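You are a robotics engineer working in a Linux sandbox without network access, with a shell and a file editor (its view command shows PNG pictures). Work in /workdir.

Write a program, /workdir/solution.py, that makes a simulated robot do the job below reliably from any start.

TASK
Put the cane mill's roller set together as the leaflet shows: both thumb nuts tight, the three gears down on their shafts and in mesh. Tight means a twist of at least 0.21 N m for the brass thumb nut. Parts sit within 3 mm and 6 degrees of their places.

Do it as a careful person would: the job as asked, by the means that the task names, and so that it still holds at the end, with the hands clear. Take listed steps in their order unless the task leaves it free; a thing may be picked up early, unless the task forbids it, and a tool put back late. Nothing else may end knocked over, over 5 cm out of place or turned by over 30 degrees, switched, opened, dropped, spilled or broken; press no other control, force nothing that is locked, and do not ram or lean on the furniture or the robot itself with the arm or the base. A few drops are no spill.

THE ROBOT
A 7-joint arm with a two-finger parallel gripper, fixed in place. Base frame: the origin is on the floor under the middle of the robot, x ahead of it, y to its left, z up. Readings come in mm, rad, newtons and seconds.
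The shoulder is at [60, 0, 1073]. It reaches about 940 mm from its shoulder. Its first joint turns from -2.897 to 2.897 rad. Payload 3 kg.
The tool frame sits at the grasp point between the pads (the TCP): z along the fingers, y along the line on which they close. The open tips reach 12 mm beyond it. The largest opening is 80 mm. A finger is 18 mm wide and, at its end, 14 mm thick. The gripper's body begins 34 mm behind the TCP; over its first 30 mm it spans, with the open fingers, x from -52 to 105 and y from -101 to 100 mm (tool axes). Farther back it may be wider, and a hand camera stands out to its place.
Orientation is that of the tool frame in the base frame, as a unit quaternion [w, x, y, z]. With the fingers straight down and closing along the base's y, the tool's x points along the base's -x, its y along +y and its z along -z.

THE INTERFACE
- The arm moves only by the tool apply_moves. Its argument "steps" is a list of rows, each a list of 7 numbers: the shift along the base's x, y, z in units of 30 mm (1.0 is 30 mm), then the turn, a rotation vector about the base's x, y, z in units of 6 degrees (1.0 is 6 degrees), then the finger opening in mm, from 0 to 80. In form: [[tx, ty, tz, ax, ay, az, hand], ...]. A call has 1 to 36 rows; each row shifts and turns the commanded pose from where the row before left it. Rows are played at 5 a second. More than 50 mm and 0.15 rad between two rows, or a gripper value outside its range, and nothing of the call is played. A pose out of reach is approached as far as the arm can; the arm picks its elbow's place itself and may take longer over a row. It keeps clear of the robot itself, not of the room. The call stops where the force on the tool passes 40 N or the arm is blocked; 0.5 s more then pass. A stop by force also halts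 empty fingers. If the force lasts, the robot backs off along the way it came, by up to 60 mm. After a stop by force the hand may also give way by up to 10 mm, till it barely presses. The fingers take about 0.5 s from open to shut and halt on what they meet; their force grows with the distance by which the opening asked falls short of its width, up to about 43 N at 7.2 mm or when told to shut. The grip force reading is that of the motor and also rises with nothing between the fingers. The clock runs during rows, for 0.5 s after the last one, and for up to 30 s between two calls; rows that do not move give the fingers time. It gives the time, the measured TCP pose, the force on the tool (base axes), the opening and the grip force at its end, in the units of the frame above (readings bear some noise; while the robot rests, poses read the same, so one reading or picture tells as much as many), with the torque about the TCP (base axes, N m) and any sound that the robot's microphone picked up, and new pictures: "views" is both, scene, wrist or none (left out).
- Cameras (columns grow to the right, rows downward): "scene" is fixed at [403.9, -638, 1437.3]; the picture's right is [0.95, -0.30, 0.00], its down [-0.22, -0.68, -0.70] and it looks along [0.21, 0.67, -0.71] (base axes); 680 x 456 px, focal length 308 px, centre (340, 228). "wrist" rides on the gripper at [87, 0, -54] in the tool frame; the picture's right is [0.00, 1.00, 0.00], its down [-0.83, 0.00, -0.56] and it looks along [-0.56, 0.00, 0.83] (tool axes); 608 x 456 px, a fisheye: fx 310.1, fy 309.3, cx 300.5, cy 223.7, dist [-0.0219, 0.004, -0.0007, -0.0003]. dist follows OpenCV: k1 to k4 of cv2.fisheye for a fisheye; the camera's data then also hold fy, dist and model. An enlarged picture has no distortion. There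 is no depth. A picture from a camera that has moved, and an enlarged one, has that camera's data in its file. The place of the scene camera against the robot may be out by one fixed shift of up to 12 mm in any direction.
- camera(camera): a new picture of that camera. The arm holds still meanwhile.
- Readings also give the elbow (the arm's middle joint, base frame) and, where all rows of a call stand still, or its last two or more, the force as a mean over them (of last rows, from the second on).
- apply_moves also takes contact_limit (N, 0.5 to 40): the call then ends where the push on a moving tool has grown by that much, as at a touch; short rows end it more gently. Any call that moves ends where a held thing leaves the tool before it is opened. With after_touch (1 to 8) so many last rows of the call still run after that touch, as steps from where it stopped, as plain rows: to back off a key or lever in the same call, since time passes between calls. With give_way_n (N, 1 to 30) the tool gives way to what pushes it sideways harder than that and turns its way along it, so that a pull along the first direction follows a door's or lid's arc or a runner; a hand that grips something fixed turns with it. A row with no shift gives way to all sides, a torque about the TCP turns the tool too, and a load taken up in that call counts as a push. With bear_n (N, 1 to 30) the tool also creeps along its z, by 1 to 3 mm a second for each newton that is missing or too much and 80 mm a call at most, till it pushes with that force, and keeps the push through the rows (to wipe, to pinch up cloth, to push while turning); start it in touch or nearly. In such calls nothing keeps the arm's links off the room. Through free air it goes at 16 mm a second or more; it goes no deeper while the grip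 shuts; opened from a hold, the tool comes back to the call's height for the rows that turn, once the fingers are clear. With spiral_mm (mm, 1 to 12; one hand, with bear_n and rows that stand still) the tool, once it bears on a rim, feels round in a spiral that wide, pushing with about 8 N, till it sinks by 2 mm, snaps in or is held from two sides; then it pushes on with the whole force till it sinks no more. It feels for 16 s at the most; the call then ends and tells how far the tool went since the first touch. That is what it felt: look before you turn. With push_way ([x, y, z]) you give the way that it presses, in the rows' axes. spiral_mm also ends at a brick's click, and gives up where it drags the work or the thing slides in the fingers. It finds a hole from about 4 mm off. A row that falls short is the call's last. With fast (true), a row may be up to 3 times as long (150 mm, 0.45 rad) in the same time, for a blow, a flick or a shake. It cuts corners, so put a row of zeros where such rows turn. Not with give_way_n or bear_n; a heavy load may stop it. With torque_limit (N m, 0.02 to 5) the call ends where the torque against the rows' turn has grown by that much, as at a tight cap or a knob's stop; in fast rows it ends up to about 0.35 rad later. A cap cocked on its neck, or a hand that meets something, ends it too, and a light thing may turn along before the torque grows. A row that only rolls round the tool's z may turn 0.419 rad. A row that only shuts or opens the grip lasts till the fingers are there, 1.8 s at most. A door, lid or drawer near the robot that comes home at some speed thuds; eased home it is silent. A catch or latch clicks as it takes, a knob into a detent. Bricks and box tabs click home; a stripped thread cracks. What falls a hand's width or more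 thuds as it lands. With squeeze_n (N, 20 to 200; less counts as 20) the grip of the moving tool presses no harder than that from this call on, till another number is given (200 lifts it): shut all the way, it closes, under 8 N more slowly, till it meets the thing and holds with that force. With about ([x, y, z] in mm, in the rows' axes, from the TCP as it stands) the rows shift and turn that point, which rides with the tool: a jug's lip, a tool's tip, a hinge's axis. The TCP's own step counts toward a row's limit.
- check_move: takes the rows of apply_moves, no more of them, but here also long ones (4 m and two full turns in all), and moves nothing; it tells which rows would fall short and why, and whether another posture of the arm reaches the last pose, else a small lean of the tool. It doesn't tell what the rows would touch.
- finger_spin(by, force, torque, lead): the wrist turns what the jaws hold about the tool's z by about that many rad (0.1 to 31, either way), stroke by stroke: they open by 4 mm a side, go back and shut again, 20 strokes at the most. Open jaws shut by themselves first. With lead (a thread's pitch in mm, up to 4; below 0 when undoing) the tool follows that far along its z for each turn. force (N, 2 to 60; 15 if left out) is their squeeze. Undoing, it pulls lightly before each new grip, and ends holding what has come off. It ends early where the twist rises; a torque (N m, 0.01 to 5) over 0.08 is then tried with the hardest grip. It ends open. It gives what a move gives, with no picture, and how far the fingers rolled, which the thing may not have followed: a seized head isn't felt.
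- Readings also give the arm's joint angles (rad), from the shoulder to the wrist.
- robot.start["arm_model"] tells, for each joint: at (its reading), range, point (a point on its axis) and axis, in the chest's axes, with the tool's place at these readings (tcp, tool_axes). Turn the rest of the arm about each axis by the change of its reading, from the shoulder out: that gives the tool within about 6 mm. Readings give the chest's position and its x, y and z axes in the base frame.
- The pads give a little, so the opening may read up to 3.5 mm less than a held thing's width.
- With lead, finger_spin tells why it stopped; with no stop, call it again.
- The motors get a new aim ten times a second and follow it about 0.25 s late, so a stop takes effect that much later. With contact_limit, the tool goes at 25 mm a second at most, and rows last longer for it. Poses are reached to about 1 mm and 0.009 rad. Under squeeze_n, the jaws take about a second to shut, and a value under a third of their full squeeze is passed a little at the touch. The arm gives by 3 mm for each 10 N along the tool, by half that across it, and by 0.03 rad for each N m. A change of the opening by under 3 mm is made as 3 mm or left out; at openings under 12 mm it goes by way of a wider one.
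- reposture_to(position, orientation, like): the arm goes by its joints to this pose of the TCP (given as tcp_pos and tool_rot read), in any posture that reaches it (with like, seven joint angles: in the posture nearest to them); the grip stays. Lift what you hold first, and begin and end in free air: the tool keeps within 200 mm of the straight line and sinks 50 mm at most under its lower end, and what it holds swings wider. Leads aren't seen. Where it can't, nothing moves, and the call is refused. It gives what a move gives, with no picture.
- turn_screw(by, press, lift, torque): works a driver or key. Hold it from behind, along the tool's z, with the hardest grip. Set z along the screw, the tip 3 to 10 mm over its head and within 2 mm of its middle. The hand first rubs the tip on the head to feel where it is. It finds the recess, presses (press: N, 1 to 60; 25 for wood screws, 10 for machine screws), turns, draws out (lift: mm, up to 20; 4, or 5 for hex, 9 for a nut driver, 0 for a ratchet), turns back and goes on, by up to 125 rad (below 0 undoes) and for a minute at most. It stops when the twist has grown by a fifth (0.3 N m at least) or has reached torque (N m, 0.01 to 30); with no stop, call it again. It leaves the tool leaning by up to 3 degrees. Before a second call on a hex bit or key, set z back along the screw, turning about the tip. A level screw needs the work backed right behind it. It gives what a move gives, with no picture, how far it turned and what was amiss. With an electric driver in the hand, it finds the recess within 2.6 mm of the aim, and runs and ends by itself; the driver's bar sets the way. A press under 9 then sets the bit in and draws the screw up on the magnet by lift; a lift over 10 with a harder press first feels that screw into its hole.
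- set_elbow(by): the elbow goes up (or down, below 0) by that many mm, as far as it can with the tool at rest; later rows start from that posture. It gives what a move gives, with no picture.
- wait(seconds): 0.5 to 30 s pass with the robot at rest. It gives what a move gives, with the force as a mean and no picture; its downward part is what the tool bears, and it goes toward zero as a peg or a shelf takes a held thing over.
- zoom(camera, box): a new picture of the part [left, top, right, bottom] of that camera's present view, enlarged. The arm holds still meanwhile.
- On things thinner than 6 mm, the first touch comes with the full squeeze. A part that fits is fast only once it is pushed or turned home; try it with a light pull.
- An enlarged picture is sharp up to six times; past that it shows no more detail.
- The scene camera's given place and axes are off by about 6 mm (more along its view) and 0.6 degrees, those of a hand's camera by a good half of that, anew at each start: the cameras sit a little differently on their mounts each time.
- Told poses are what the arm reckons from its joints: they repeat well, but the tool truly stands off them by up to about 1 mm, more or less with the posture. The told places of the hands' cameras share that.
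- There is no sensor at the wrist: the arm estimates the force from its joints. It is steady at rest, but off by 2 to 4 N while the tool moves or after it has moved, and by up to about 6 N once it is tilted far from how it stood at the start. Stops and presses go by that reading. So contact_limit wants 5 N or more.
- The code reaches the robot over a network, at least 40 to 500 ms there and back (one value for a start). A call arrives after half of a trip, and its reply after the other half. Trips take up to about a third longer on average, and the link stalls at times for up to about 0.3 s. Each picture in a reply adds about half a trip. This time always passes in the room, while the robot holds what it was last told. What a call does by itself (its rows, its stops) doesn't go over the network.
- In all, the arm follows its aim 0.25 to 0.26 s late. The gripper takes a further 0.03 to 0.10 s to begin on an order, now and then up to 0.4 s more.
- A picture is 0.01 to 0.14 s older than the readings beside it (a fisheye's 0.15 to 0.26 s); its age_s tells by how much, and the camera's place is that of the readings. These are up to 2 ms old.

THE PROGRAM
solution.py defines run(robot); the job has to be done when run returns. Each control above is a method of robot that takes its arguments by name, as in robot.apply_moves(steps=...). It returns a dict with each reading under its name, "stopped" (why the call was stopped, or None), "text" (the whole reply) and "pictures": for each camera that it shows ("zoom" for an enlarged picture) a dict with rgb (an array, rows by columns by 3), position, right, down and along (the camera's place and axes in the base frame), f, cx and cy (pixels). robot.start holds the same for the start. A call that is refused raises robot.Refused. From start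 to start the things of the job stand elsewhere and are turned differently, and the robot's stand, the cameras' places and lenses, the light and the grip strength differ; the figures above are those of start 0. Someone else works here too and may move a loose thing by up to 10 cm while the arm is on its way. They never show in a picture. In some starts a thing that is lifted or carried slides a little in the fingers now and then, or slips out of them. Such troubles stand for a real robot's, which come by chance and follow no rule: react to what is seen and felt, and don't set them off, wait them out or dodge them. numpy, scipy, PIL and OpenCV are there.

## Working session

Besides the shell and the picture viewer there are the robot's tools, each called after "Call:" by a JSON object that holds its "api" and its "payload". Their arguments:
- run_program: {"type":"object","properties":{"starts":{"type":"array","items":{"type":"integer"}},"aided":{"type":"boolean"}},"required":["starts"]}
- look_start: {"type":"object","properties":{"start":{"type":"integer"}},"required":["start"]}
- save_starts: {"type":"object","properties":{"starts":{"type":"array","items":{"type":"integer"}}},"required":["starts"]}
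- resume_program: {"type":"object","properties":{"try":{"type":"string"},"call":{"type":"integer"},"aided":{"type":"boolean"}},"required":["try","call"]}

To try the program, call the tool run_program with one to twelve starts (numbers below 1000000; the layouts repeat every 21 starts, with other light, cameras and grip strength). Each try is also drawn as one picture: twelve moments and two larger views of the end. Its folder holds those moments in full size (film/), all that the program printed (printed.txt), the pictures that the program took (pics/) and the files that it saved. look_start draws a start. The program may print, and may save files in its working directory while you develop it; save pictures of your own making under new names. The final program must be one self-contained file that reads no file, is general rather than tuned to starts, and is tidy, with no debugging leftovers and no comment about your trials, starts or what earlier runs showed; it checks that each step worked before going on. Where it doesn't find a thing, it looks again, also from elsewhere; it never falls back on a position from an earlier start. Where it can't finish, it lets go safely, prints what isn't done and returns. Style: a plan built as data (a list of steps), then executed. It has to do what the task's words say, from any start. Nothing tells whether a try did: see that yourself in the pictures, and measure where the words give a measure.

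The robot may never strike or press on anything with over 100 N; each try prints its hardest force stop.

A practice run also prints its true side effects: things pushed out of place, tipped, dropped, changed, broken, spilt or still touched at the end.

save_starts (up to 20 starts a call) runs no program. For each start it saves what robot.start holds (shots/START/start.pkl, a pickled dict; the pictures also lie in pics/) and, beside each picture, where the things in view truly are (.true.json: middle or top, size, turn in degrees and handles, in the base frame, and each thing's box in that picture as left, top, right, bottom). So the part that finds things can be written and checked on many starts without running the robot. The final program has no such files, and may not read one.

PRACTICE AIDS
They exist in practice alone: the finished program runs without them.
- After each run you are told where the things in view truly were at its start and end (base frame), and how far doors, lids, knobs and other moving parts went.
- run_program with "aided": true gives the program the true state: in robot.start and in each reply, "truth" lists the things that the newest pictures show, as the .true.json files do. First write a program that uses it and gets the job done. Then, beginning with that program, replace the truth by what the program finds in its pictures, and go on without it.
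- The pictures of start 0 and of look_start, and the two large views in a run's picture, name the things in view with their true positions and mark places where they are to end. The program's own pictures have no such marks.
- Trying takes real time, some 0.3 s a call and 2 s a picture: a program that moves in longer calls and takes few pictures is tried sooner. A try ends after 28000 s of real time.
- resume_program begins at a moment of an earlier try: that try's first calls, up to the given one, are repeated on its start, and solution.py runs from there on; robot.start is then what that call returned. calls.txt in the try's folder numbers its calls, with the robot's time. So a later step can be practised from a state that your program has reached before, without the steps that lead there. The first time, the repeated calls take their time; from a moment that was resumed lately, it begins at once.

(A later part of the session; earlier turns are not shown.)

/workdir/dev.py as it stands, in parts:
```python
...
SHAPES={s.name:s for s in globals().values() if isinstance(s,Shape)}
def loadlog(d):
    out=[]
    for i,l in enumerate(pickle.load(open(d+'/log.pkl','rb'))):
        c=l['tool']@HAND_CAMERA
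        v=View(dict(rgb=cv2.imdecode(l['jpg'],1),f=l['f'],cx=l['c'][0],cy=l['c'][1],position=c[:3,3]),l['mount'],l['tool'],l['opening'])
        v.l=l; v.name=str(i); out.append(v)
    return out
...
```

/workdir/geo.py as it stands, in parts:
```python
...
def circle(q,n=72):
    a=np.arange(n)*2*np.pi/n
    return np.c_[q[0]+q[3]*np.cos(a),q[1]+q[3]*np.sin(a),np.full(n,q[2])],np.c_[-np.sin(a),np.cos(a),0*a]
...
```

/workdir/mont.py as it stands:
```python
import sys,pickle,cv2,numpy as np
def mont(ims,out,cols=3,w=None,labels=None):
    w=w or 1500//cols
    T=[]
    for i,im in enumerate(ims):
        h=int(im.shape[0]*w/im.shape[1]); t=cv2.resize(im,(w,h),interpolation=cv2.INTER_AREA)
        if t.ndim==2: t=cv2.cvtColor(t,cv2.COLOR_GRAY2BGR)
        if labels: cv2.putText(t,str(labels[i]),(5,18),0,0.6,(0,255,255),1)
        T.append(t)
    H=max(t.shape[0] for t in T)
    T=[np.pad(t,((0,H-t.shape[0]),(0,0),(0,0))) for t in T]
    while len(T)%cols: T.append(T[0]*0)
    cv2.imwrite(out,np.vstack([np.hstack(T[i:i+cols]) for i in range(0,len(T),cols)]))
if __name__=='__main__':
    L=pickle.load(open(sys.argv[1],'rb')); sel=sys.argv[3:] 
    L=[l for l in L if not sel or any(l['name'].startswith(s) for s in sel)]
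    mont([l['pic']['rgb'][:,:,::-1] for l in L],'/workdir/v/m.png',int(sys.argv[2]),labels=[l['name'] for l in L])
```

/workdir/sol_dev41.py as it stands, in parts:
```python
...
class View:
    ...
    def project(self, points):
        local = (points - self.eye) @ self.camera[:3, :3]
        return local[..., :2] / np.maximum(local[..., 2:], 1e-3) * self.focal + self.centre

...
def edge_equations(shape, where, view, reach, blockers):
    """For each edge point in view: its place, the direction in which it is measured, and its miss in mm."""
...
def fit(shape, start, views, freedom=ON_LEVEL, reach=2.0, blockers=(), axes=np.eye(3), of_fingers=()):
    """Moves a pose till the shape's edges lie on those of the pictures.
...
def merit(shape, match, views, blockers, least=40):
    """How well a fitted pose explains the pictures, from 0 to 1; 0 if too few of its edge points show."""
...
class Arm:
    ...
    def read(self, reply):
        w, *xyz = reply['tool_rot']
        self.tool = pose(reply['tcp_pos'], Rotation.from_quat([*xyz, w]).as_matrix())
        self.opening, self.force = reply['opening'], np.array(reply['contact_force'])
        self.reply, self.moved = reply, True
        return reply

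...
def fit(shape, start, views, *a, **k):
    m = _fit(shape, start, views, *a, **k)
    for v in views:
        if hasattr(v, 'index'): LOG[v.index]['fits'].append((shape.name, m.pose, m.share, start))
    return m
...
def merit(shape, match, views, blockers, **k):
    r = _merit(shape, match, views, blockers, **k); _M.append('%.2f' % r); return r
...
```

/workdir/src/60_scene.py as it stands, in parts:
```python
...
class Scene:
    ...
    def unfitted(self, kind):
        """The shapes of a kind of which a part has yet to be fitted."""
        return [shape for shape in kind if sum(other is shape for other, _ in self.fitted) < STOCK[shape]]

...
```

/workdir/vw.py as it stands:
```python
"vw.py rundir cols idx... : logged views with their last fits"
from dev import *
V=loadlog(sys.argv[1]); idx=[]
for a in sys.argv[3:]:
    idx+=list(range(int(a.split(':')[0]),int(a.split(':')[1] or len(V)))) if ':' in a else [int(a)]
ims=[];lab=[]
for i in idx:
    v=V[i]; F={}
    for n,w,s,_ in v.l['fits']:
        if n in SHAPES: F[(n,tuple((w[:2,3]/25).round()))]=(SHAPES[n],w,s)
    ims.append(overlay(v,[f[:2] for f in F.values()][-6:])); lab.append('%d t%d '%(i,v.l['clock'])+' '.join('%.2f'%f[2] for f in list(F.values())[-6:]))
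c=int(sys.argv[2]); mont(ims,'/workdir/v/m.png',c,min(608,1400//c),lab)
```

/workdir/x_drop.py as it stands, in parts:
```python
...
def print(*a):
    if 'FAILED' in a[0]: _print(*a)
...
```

```bash
cd /workdir && export OMP_NUM_THREADS=1 OPENBLAS_NUM_THREADS=1 && echo 336; grep -n -A14 "first small roller done" runs/043_start336/log.txt | cut -c1-190; grep -n -B12 -A6 "did not take" runs/043_start336/log.txt | cut -c1-190; echo 345; grep -A24 "bush of the second small roller done" runs/043_start345/log.txt | cut -c1-190; echo 351;  grep -A12 "bush of the large roller done" runs/043_start351/log.txt | cut -c1-190; grep -A32 "bush of the first small roller done" runs/043_start351/log.txt | cut -c1-190
```

```text
336
38:t164 v35 carry_out ===== first small roller done; call 109 cpu 69 rss 334 dq -32
39-t184 v39 sight small roller [807.56 438.14 782.34] yaw -62.9 tilt 106.9 m0.56
40-t187 v40 sight small roller [807.14 437.26 782.66] yaw -64.0 tilt 106.5 m0.58
41-t187 v40 approach lean36 tw35 d713 lasting False op62
42-t189 v40 play {'contact_limit': 10} [810.9 460.4 777.6] F[ 2.6 -1.1  2.4] op61.6 g0  
43-t191 v40 play {'squeeze_n': 200} [810.8 460.6 777.5] F[ 2.7 -0.7  2.2] op41.4 g43  
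44-t193 v41 measure [14.    0.12 -9.79] slant 131.3 moved 7.06 m0.45,0.83
45-t199 v42 measure [14.05  0.12 -9.71] slant 131.3 moved 0.09 m0.69,0.65
46-t202 v42 play {'contact_limit': 6.5} [594.9 317.5 778.5] F[ 2.6 -0.6 -3. ] op41.4 g43  TOUCH
47-t202 v42 lower to -9.0: [0.76 0.17 1.51]
48-t205 v42 set_down 
49-t369 v84 search small roller missing 1 []
50-t369 v84 sight TROUBLE the small roller was not where it had been m0.25,0.24
51-t397 v84 play {'contact_limit': 20} [ 681.3 -454.9 1014.5] F[-0.1 -0.5  0.3] op80.2 g0  
52-t397 v84 recover 
--
254:t1350 v252 carry_out ===== bush of the first small roller done; call 944 cpu 303 rss 382 dq -0
255-t1357 v253 sight bush [642.10 -391.52 743.79] yaw 0.1 tilt 0.0 m0.89,0.89
256-t1359 v254 sight bush [642.14 -391.49 743.80] yaw 0.1 tilt 0.0 m0.89,0.89
257-t1359 v254 approach lean0 tw24 d622 lasting True op46
258-t1361 v254 play {'contact_limit': 10} [ 642.6 -391.5  761.4] F[0.4 0.9 1.9] op46.0 g0  
259-t1362 v254 play {'squeeze_n': 200} [ 642.5 -391.6  761.5] F[0.5 0.6 2. ] op30.4 g43  
260-t1364 v255 measure [ 0.41 -0.11 17.37] slant 0.1 moved 0.34 m0.86,0.84
261-t1370 v256 follow_frame [687.97 -4.48 739.78] yaw -175.5 tilt 0.0 sh0.84
262-t1370 v257 remeasure [-36.72 -17.38 22.38] yaw -149.3 tilt 0.0 sh1.00
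263-t1370 v258 measure [ 0.43 -0.05 20.49] slant 0.1 moved 3.12 m0.82,0.83
264-t1375 v259 measure [ 0.43 -0.06 20.6 ] slant 0.1 moved 0.11 m0.83,0.83
265-t1378 v259 play {'contact_limit': 6.5} [723.8  16.  886.9] F[1.4 1.2 1.6] op30.4 g44  
266-t1378 v259 lower to 12.5: [ 0.29  0.22 12.31]
267-t1379 v259 play {'contact_limit': 6.5} [723.8  16.  878.5] F[1.8 1.8 2.1] op30.4 g43  
268-t1379 v259 lower to 4.0: [0.29 0.22 3.91]
345
t747 v110 carry_out ===== bush of the second small roller done; call 510 cpu 100 rss 337 dq 18
t760 v111 sight large gear [469.15 257.81 744.47] yaw 40.5 tilt 0.0 m0.38,0.37
t762 v112 sight large gear [469.14 257.88 744.48] yaw 40.5 tilt 0.0 m0.35,0.36
t762 v112 approach lean0 tw18 d407 lasting True op38
t764 v112 play {'contact_limit': 10} [468.8 258.  770. ] F[ 1.6 -0.9  0.8] op38.2 g0  
t765 v112 play {'squeeze_n': 200} [468.7 257.9 770.2] F[ 2.1 -0.4  0.9] op24.3 g37  
t768 v113 measure [-0.24 -0.02 25.57] slant 0.1 moved 0.15 m0.79,0.79
t771 EXTRA ['heard: thud'] ['stopped', 'text', 'heard', 'stopped in row 10', 'pictures']
t771 v113 play {} [422.4 381.1 921.7] F[2.1 0.3 0. ] op0.0 g27  stopped in row 10: the held thing left the tool; the commanded pose is now the measured on
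t771 v113 follow_frame TROUBLE the arm was stopped: stopped in row 10: the held thing left the tool; the commanded pose is now the measured one m
t776 v113 play {'contact_limit': 20} [422.6 381.1 966.8] F[ 1.1 -1.4 -0.7] op31.9 g0  
t906 v151 search large gear missing 0 ['[437.00 351.24 756.94] yaw 28.3 tilt 21.8']
t906 v151 recover 
t1065 v190 search large gear missing 0 ['[436.59 351.16 756.54] yaw 28.3 tilt 22.4']
t1065 v190 sight TROUBLE the large gear was not where it had been m0.55,0.30
t1088 v190 play {'contact_limit': 20} [   8.1  767.9 1015.3] F[ 2.1 -1.  -1.6] op80.0 g0  
t1088 v190 recover 
t1229 v229 search large gear missing 1 []
t1229 v229 sight TROUBLE the large gear was not where it had been m0.53,0.45
t1250 v229 play {'contact_limit': 20} [   7.6  768.2 1015.4] F[ 1.1 -0.6 -0.9] op80.0 g0  
t1250 v229 recover 
t1363 v264 search large gear missing 1 []
t1363 v264 approach TROUBLE no large gear was found m0.00,0.66
t1384 v264 play {'contact_limit': 20} [ 774.4  286.7 1016.2] F[ 0.  -1.  -1.2] op80.0 g0  
t1384 v264 recover 
351
t774 v108 carry_out ===== bush of the large roller done; call 478 cpu 113 rss 336 dq 11
t780 v109 sight bush [656.10 244.59 743.73] yaw -0.0 tilt 0.0 m0.91,0.90
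t783 v110 sight bush [656.13 244.66 743.75] yaw -0.0 tilt 0.0 m0.90,0.90
t783 v110 approach lean0 tw18 d566 lasting True op46
t785 v110 play {'contact_limit': 10} [656.4 244.4 760.1] F[ 0.4  0.6 -0.3] op46.0 g0  
t786 v110 play {'squeeze_n': 200} [656.3 244.6 760.3] F[ 0.3  0.5 -0.3] op31.2 g32  
t789 v111 measure [ 0.12 -0.05 16.52] slant 0.1 moved 0.06 m0.83,0.84
t792 v111 play {} [644.3 305.4 856. ] F[0.8 0.4 0.3] op0.0 g25  stopped in row 6: the held thing left the tool; the commanded pose is now the measured one
t792 v111 follow_frame TROUBLE the arm was stopped: stopped in row 6: the held thing left the tool; the commanded pose is now the measured one m
t797 v111 play {'contact_limit': 20} [643.8 304.9 900.7] F[-0.4  1.1 -0.3] op40.0 g0  
t814 v114 search bush missing 0 ['[724.61 160.47 742.97] yaw -0.0 tilt 0.0', '[617.37 260.62 739.86] yaw -0.0 tilt 0.0']
t814 v114 recover 
t820 v115 sight bush [724.63 160.39 743.73] yaw -0.0 tilt 0.0 m0.89,0.90
t866 v123 carry_out ===== bush of the first small roller done; call 541 cpu 119 rss 336 dq -1
t872 v124 sight bush [617.87 259.68 739.24] yaw -0.0 tilt 0.0 m0.82,0.82
t874 v125 sight bush [618.02 259.82 738.88] yaw 0.0 tilt 0.0 m0.76,0.75
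t874 v125 approach lean0 tw25 d539 lasting True op46
t877 v125 play {'contact_limit': 10} [618.4 259.6 756.3] F[-0.6  1.5  3.5] op46.0 g0  
t878 v125 play {'squeeze_n': 200} [618.  260.2 756.4] F[-1.   0.8  4.5] op31.2 g32  
t881 v126 measure [-0.44 -0.01 17.54] slant -2.6 moved 0.75 m0.51,0.60
t888 v127 follow_frame [489.56 499.12 739.72] yaw -61.2 tilt 0.0 sh0.81
t888 v128 remeasure [-35.83 -15.35 22.27] yaw -77.2 tilt 0.0 sh1.00
t888 v129 measure [-0.44 -0.   17.52] slant -2.6 moved 0.02 m0.54,0.50
t892 v130 measure [-0.44 -0.03 17.56] slant -2.6 moved 0.05 m0.58,0.47
t896 v130 play {'contact_limit': 6.5} [459.2 523.4 883.8] F[ 1.  -0.9  1. ] op30.8 g31  
t896 v130 lower to 12.5: [ 0.1   0.07 12.32]
t897 v130 play {'contact_limit': 6.5} [459.2 523.2 875.4] F[ 1.1 -0.5 -0.4] op30.8 g31  
t897 v130 lower to 4.0: [ 0.1  -0.13  3.92]
t899 v130 play {'contact_limit': 6.5} [458.8 524.  867.6] F[ 0.7 -0.7 -0.1] op30.8 g32  
t899 v130 lower to -4.5: [ 0.36  0.84 -3.88]
t905 v130 play {'contact_limit': 10} [456.5 521.  880.9] F[-0.3 -0.4  2.2] op19.8 g0  TOUCH
t909 v130 play {'contact_limit': 20} [456.8 521.3 880.9] F[-0.7  0.3  4.2] op19.8 g0  TOUCH
t913 v130 play {'contact_limit': 28} [456.9 520.7 880.9] F[-1.  -0.6  4.9] op19.6 g0  TOUCH
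t919 v130 play {'contact_limit': 20} [455.8 519.9 973.2] F[ 0.5 -0.4 -0.3] op19.8 g0  
t919 v130 recover 
t924 v131 sight bush [459.24 522.94 848.91] yaw 0.1 tilt 0.0 m0.82,0.84
t1069 v169 search bush missing 1 []
t1069 v169 approach TROUBLE there is no way to take the bush m0.16,0.00
t1080 v169 play {'contact_limit': 20} [ 809.4  175.9 1014.6] F[ 0.7  1.  -0.1] op79.8 g0  
t1080 v169 recover 
t1206 v204 search bush missing 1 []
t1206 v204 approach TROUBLE no bush was found m0.01,0.00
t1217 v204 play {'contact_limit': 20} [ 123.6  767.4 1015. ] F[ 0.   0.3 -1. ] op79.8 g0  
t1217 v204 recover 
t1347 v239 search bush missing 1 []
t1347 v239 approach TROUBLE no bush was found m0.00,0.14
```

```bash
cd /workdir && export OMP_NUM_THREADS=1 OPENBLAS_NUM_THREADS=1 && sed -n '52,66p' runs/043_start336/log.txt | cut -c1-200; grep -n -B14 -A8 "TROUBLE the thread" runs/043_start336/log.txt | cut -c1-190;  python vw.py runs/043_start336 3 41 42 43 44 45 46; cp v/m.png v/m1.png;  python vw.py runs/043_start345 3 114 115 116 152 153 191; cp v/m.png v/m2.png; python vw.py runs/043_start351 3 112 124 125 126 129 131
```

```text
t397 v84 recover 
t415 v89 reposture [0.33, -0.278, 0.012, 2.196, 0.007, 1.222, -0.007](0.9085030558468756, 0.004055724985947424)
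t519 v119 search small roller missing 1 []
t519 v119 approach TROUBLE no small roller was found m0.21,0.15
t548 v119 play {'contact_limit': 20} [ 684.9  450.4 1014.8] F[-0.3 -0.2 -0.7] op80.2 g0  
t548 v119 recover 
t673 v154 search small roller missing 1 []
t673 v154 approach TROUBLE no small roller was found m0.26,0.18
t700 v154 play {'contact_limit': 20} [ 681.2 -455.3 1014.4] F[ 0.2 -0.2 -0.5] op80.2 g0  
t700 v154 recover 
t818 v189 search small roller missing 0 ['[574.34 307.20 764.17] yaw 120.1 tilt 90.1']
t856 v193 sight small roller [574.15 307.11 762.11] yaw 108.8 tilt 88.7 m0.16,0.52
t859 v194 sight small roller [574.20 306.87 763.62] yaw 114.0 tilt 89.3 m0.55
t859 v194 approach lean2 tw-2 d613 lasting True op28
t861 v194 play {'contact_limit': 10} [657.6 354.6 767.2] F[ 1.8 -0.7  1.2] op28.1 g0  
```

View /workdir/v/m1.png

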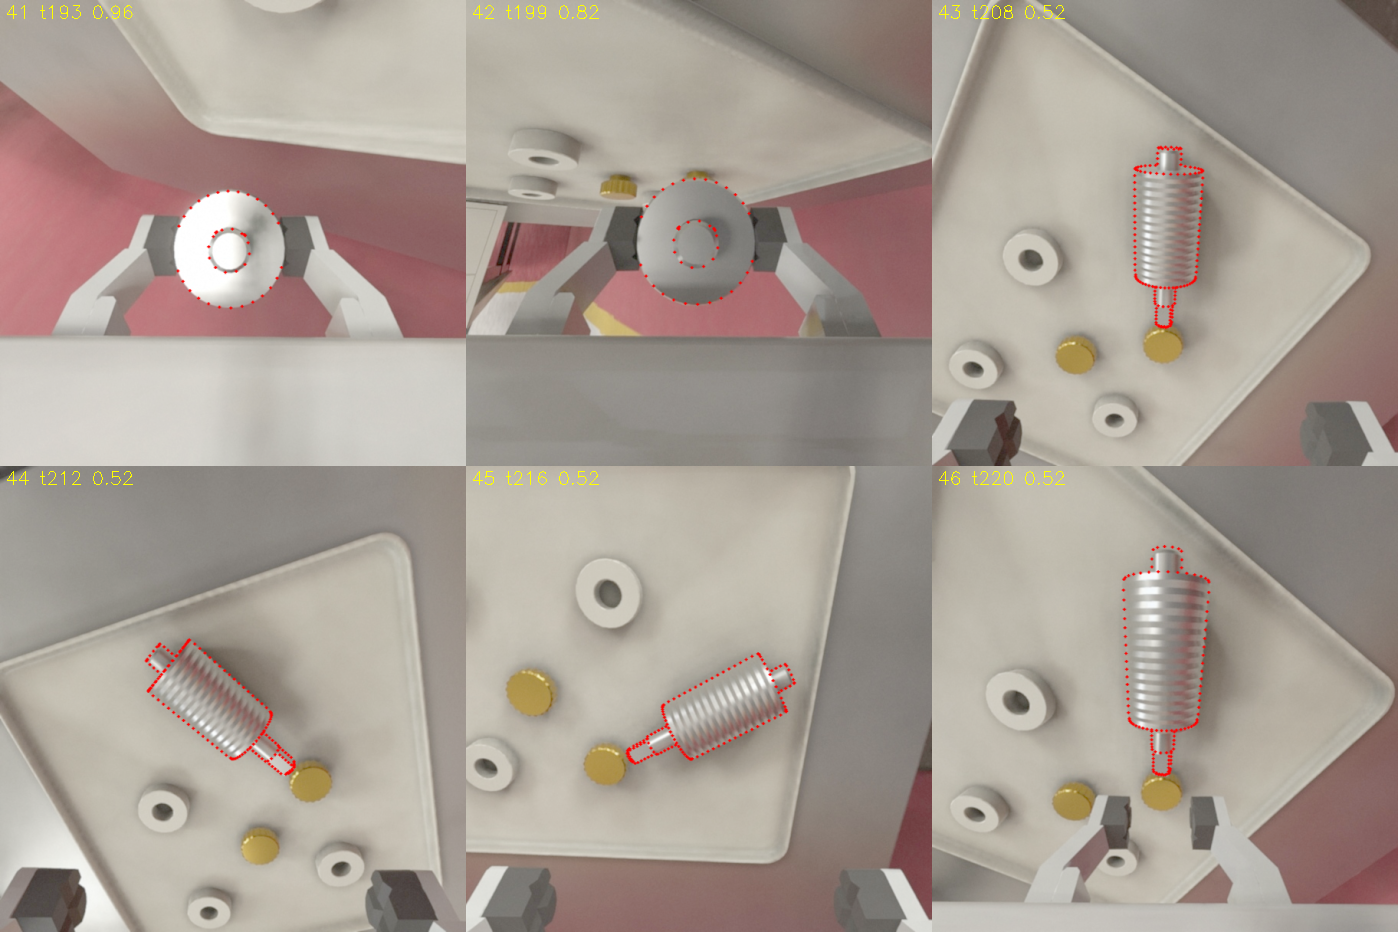

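View /workdir/v/m2.png

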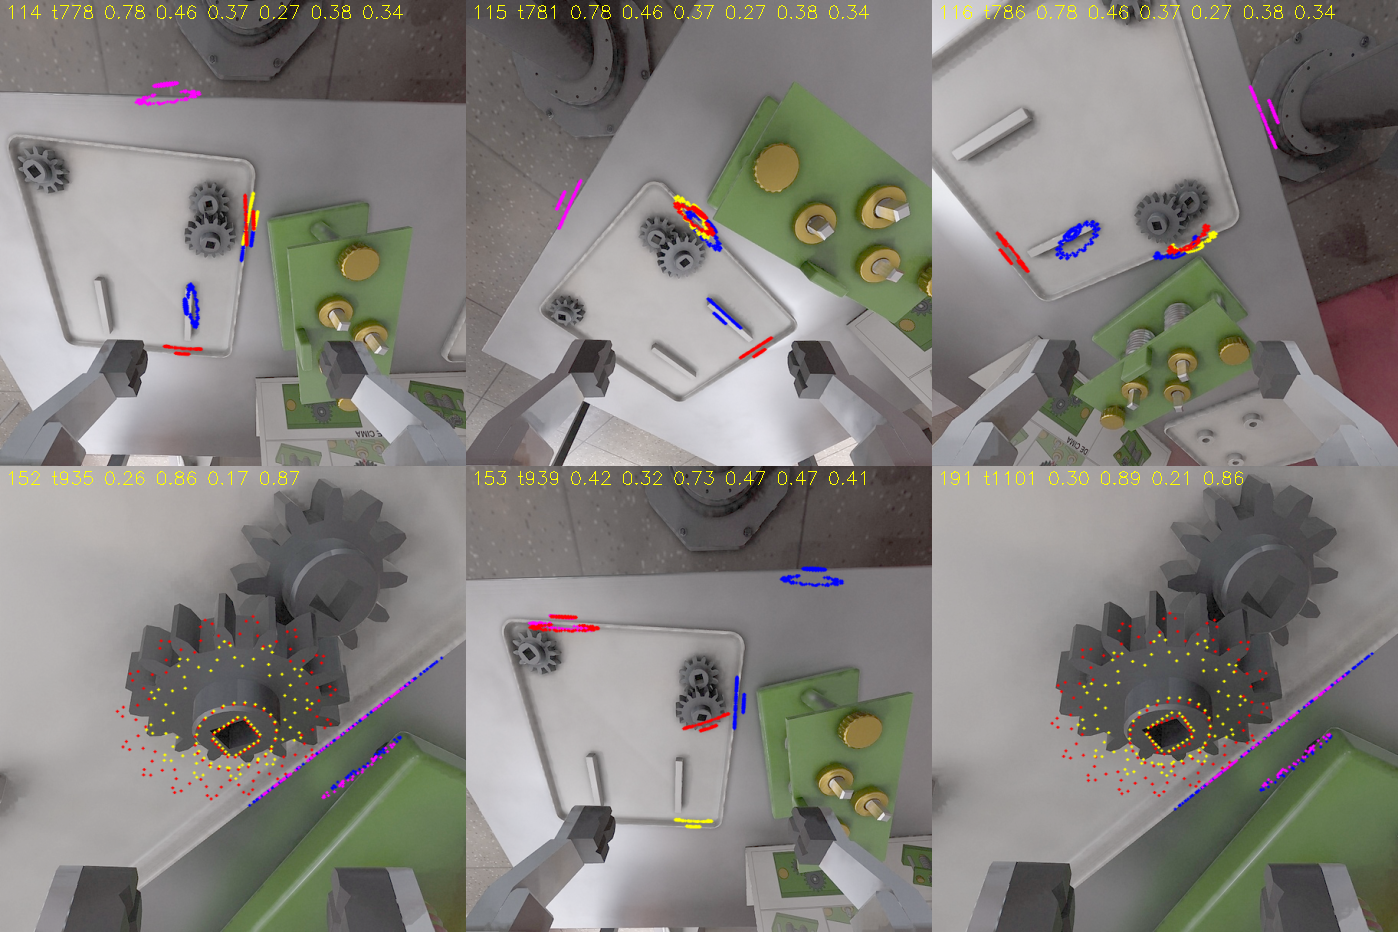

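View /workdir/v/m.png

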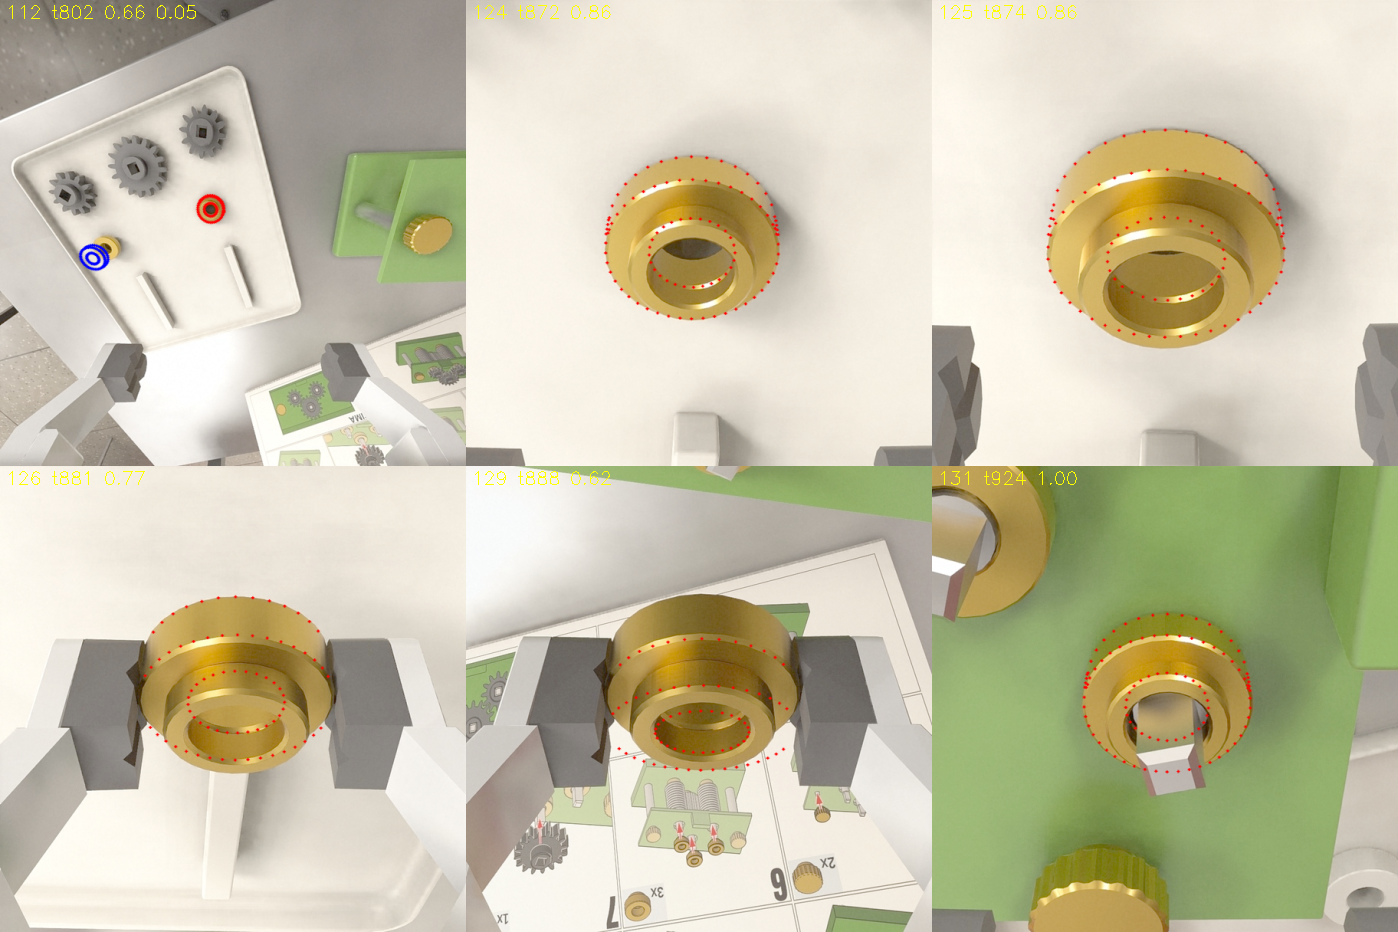

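```bash
cd /workdir && export OMP_NUM_THREADS=1 OPENBLAS_NUM_THREADS=1 && cat c31.py; python c31.py 040 | cut -c1-200
```

```text
import glob,re,sys,ast
import numpy as np
for d in sorted(glob.glob('runs/%s_start*'%sys.argv[1])):
    L=open(d+'/log.txt').read().split('\n')
    for i,l in enumerate(L):
        if ' DROP ' in l:
            m=re.match(r't(\d+) DROP (.*?) \[(.*?)\].*over (\S+) in frame \[(.*)\]',l)
            p=np.array(m[3].split(),float); fr=np.array(m[5].split(),float)
            T=ast.literal_eval(L[i+1].strip()[6:])
            T=[t for t in T if m[2].split()[0] in t[0] or m[2] in('bush','thumb nut')]
            t=min(T,key=lambda t:np.linalg.norm(np.array(t[1][:2])-p[:2])+(500 if t[1][2] in(822,856,875) or (t[1][2]==863 and t[2]==0) else 0)) if T else None
            res=next(x for x in L[i:]+['FAILED end'] if '=====' in x or x.startswith('FAILED'))
            n=sum('recover' in x for x in L[i:L.index(res,i)]) if res in L[i:] else -1
            print(d[-3:],'t'+m[1],m[2],'h%.0f'%float(m[4]),'fr',fr[:2].round().astype(int),'->',t and ('d%.0f z%.0f tilt%d'%(np.linalg.norm(np.array(t[1][:2])-p[:2]),t[1][2],t[2])),'FAIL' if res.startswith('FAILED') else 'ok%d'%n)
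210 t192 small roller h14 fr [  80 -320] -> d54 z765 tilt90 ok2
210 t394 thumb nut h50 fr [ -85 -270] -> d12 z753 tilt0 ok2
210 t828 bush h50 fr [ 81 383] -> d0 z751 tilt0 ok1
210 t908 large gear h64 fr [113 242] -> d22 z755 tilt0 ok1
210 t980 small gear h125 fr [ 55 156] -> d33 z755 tilt0 ok1
210 t1066 small gear h165 fr [42 96] -> d1 z751 tilt0 ok1
213 t161 small roller h154 fr [95 18] -> d32 z783 tilt90 ok1
213 t396 thumb nut h59 fr [430 255] -> d82 z749 tilt0 ok1
213 t718 bush h49 fr [-297   73] -> d31 z751 tilt0 ok1
213 t831 bush h165 fr [-79   0] -> d15 z879 tilt0 FAIL
213 t1297 large gear h49 fr [-280  118] -> d27 z755 tilt0 ok1
213 t1363 small gear h49 fr [-392  149] -> d30 z755 tilt0 ok1
213 t1434 small gear h154 fr [-169   79] -> d28 z751 tilt0 ok1
215 t148 small roller h49 fr [-13 171] -> d59 z761 tilt90 ok1
215 t411 thumb nut h109 fr [ 83 167] -> d33 z754 tilt13 ok1
215 t648 bush h80 fr [-191 -151] -> d1 z751 tilt0 ok1
215 t728 bush h165 fr [ -41 -135] -> d18 z754 tilt55 ok1
215 t1306 large gear h64 fr [-297 -178] -> d1 z755 tilt0 ok1
215 t1376 small gear h154 fr [-69  85] -> d170 z751 tilt180 ok1
216 t123 large roller h153 fr [88 29] -> d141 z771 tilt90 ok2
216 t371 small roller h49 fr [304 -88] -> d106 z765 tilt90 ok1
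216 t499 bearing plate h151 fr [-167   81] -> d3 z770 tilt2 ok1
216 t1012 bush h46 fr [-327   81] -> d11 z757 tilt37 FAIL
216 t1410 large gear h165 fr [-140   57] -> d33 z762 tilt13 FAIL
216 t2025 small gear h64 fr [-132  158] -> d19 z761 tilt16 FAIL
218 t216 small roller h50 fr [-117 -206] -> d55 z761 tilt90 FAIL
220 t176 small roller h49 fr [ 201 -226] -> d32 z765 tilt90 ok1
220 t473 thumb nut h165 fr [ 13 -42] -> d56 z863 tilt180 FAIL
220 t918 bush h139 fr [-125  128] -> d58 z751 tilt180 ok1
220 t1529 large gear h49 fr [-91 169] -> d36 z755 tilt0 FAIL
224 t245 small roller h49 fr [ 116 -311] -> d61 z765 tilt90 ok1
224 t412 thumb nut h49 fr [ 143 -297] -> d28 z753 tilt0 ok1
224 t850 bush h50 fr [ -8 306] -> d27 z751 tilt0 ok1
224 t1038 small gear h49 fr [ 46 405] -> d35 z755 tilt0 ok1
224 t1132 small gear h137 fr [ 12 127] -> d2 z751 tilt0 ok1
227 t113 large roller h71 fr [  67 -113] -> d1 z799 tilt0 ok1
227 t302 bearing plate h56 fr [ 85 362] -> d28 z770 tilt3 ok1
227 t385 thumb nut h94 fr [ -72 -191] -> d6 z753 tilt0 ok1
227 t551 thumb nut h48 fr [  82 -366] -> d1 z753 tilt0 ok2
227 t752 bush h165 fr [76 85] -> d14 z747 tilt0 ok1
227 t836 bush h165 fr [69 72] -> None ok2
227 t1126 bush h163 fr [63 95] -> None FAIL
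228 t143 large roller h49 fr [-82 173] -> d16 z803 tilt0 ok1
228 t231 small roller h50 fr [-61 179] -> d60 z766 tilt106 ok1
228 t490 thumb nut h49 fr [ 23 260] -> d21 z753 tilt0 ok1
228 t744 thumb nut h165 fr [ 15 100] -> d6 z749 tilt0 ok1
228 t1026 bush h124 fr [ -25 -215] -> d10 z751 tilt0 ok1
228 t1221 small gear h140 fr [ -56 -151] -> d7 z759 tilt20 ok1
229 t446 thumb nut h165 fr [-121  -37] -> d9 z749 tilt0 FAIL
229 t553 bush h80 fr [284   2] -> d5 z751 tilt0 ok1
229 t797 small gear h79 fr [208  25] -> d44 z755 tilt0 ok1
229 t884 small gear h200 fr [-1 -9] -> d18 z880 tilt48 FAIL
```

```bash
cd /workdir && export OMP_NUM_THREADS=1 OPENBLAS_NUM_THREADS=1
cp -r src src_bak4; cat > c42.py <<'E'
from dev import *
import re
for d in sorted(glob.glob('runs/03[79]_start*')+glob.glob('runs/04[13]_start*')):
    L=open(d+'/log.txt').read().split('\n'); V=None; low=[]
    for i,l in enumerate(L):
        if 'was not where' in l:
            V=V or loadlog(d)
            prev=next(x for x in L[:i][::-1] if re.match(r't\d+ v\d+',x) and ' search ' not in x and 'reposture' not in x)
            k=int(prev.split()[1][1:])
            ks=[j for j in range(k+1,k+6) if V[j].l['opening']<70]; 
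            if not ks: print(d,'?'); continue
            v=V[ks[0]]; ms=[]
            for n,w,s,_ in v.l['fits']:
                sh=SHAPES[n]; m=fit(sh,w,[v],(1e-3,)*6,0.6); ms.append('%s %.2f'%(n[:1]+n.split()[-1][:2],merit(sh,m,[v],())))
            print(d[5:],l.split('TROUBLE')[1][:22],ks[0],ms)
E
python c42.py; cat runs/03[79]_start*/log.txt runs/04[13]_start*/log.txt | grep " sight .* roller" | grep -v TROUBLE | awk '{n=split($NF,a,/[m,]/); m=0; for(i=2;i<=n;i++) if(a[i]>m) m=a[i]; print $4, ($(NF-1)>45?"lying":"up"), m}' | sort | awk '{k=$1" "$2; s[k]=s[k]" "$3} END{for(k in s) print k":",substr(s[k],1,200)}'
```

```text
037_start102  the thumb nut was not 59 ['bbu 0.10', 'tnu 0.11']
037_start103  the bush was not wher 80 ['bbu -0.00', 'tnu -0.01']
037_start63  the bush was not wher 86 ['bbu 0.02', 'tnu 0.04']
037_start68  the thumb nut was not 70 ['bbu 0.04', 'tnu 0.14']
041_start310  the bush was not wher 93 ['bbu 0.06', 'bbu 0.05', 'tnu 0.07', 'tnu 0.07']
041_start316  the large roller was  19 ['lro 0.47', 'sro 0.32']
041_start319  the small roller was  39 ['lro 0.40', 'sro 0.48']
041_start319  the bush was not wher 99 ['bbu 0.04', 'bbu 0.23', 'tnu 0.08', 'tnu 0.20']
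043_start336  the small roller was  46 ['sro 0.43']
043_start336  the small gear was no 275 ['sge 0.01', 'sge 0.88']
043_start337  the small gear was no 106 ['sge 0.09', 'sge 0.41']
043_start339  the thumb nut was not 84 ['bbu 0.01', 'bbu 0.04', 'tnu 0.02', 'tnu 0.02']
043_start340  the small gear was no 132 ['sge 0.02', 'sge 0.02']
043_start345  the large gear was no 152 ['lge 0.22', 'lge 0.84', 'sge 0.19', 'sge 0.82']
043_start345  the large gear was no 191 ['lge 0.25', 'lge 0.82', 'sge 0.20', 'sge 0.82']
small lying:  0.50 0.52 0.52 0.53 0.55 0.55 0.55 0.55 0.56 0.56 0.56 0.56 0.57 0.57 0.57 0.57 0.58 0.58 0.59 0.59 0.60 0.60 0.61 0.62 0.62 0.62 0.62 0.62 0.62 0.62 0.62 0.62 0.63 0.63 0.64 0.64 0.64 0.64 0.64 0.64
small up:  0.64 0.64 0.64 0.65 0.65 0.65 0.65 0.65 0.66 0.66 0.66 0.66 0.67 0.67 0.67 0.67 0.67 0.68 0.68 0.68 0.68 0.68 0.68 0.68 0.69 0.69 0.69 0.69 0.69 0.69 0.69 0.70 0.70 0.70 0.70 0.70 0.70 0.70 0.70 0.70
large up:  0.55 0.57 0.58 0.59 0.60 0.61 0.61 0.61 0.61 0.62 0.62 0.62 0.62 0.63 0.63 0.63 0.63 0.63 0.63 0.63 0.63 0.64 0.64 0.64 0.64 0.64 0.64 0.65 0.65 0.65 0.65 0.65 0.66 0.66 0.66 0.66 0.66 0.66 0.66 0.66
large lying:  0.54 0.55 0.57 0.57 0.57 0.57 0.58 0.59 0.60 0.62 0.64 0.64 0.64 0.64 0.65 0.66 0.67 0.67 0.68 0.69 0.71 0.72
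```

```bash
cd /workdir && export OMP_NUM_THREADS=1 OPENBLAS_NUM_THREADS=1 && cat > c43.py <<'E'
from dev import *
ims=[];lab=[]
def hitmap(v,sh,w):
    im=(np.sqrt(v.rgb[:,:,::-1]/255.)*255).astype(np.uint8).copy()
    P,sl,miss,px=edge_equations(sh,w,v,0.5,())
    for u,m in zip(v.project(P),miss): cv2.circle(im,(int(u[0]*8),int(u[1]*8)),12,(0,200,0) if abs(m)<max(.45,px) else (0,0,255),-1,cv2.LINE_AA,3)
    return im
for d,k,j in (('041_start316',19,0),('041_start319',39,1),('043_start336',46,0),('043_start336',194,0),('043_start351',None,0),('043_start337',None,0)):
    V=loadlog('runs/'+d)
    if k is None:
        L=open('runs/'+d+'/log.txt').read().split('\n'); k=int(next(l for l in L if ' sight ' in l).split()[1][1:])
    v=V[k]; n,w,s,_=v.l['fits'][j]; ims.append(hitmap(v,SHAPES[n],w)); lab.append('%s %d %s %.2f'%(d,k,n,s))
mont(ims,'v/m.png',3,466,lab)
E
python c43.py
```

```text
(no output)
```

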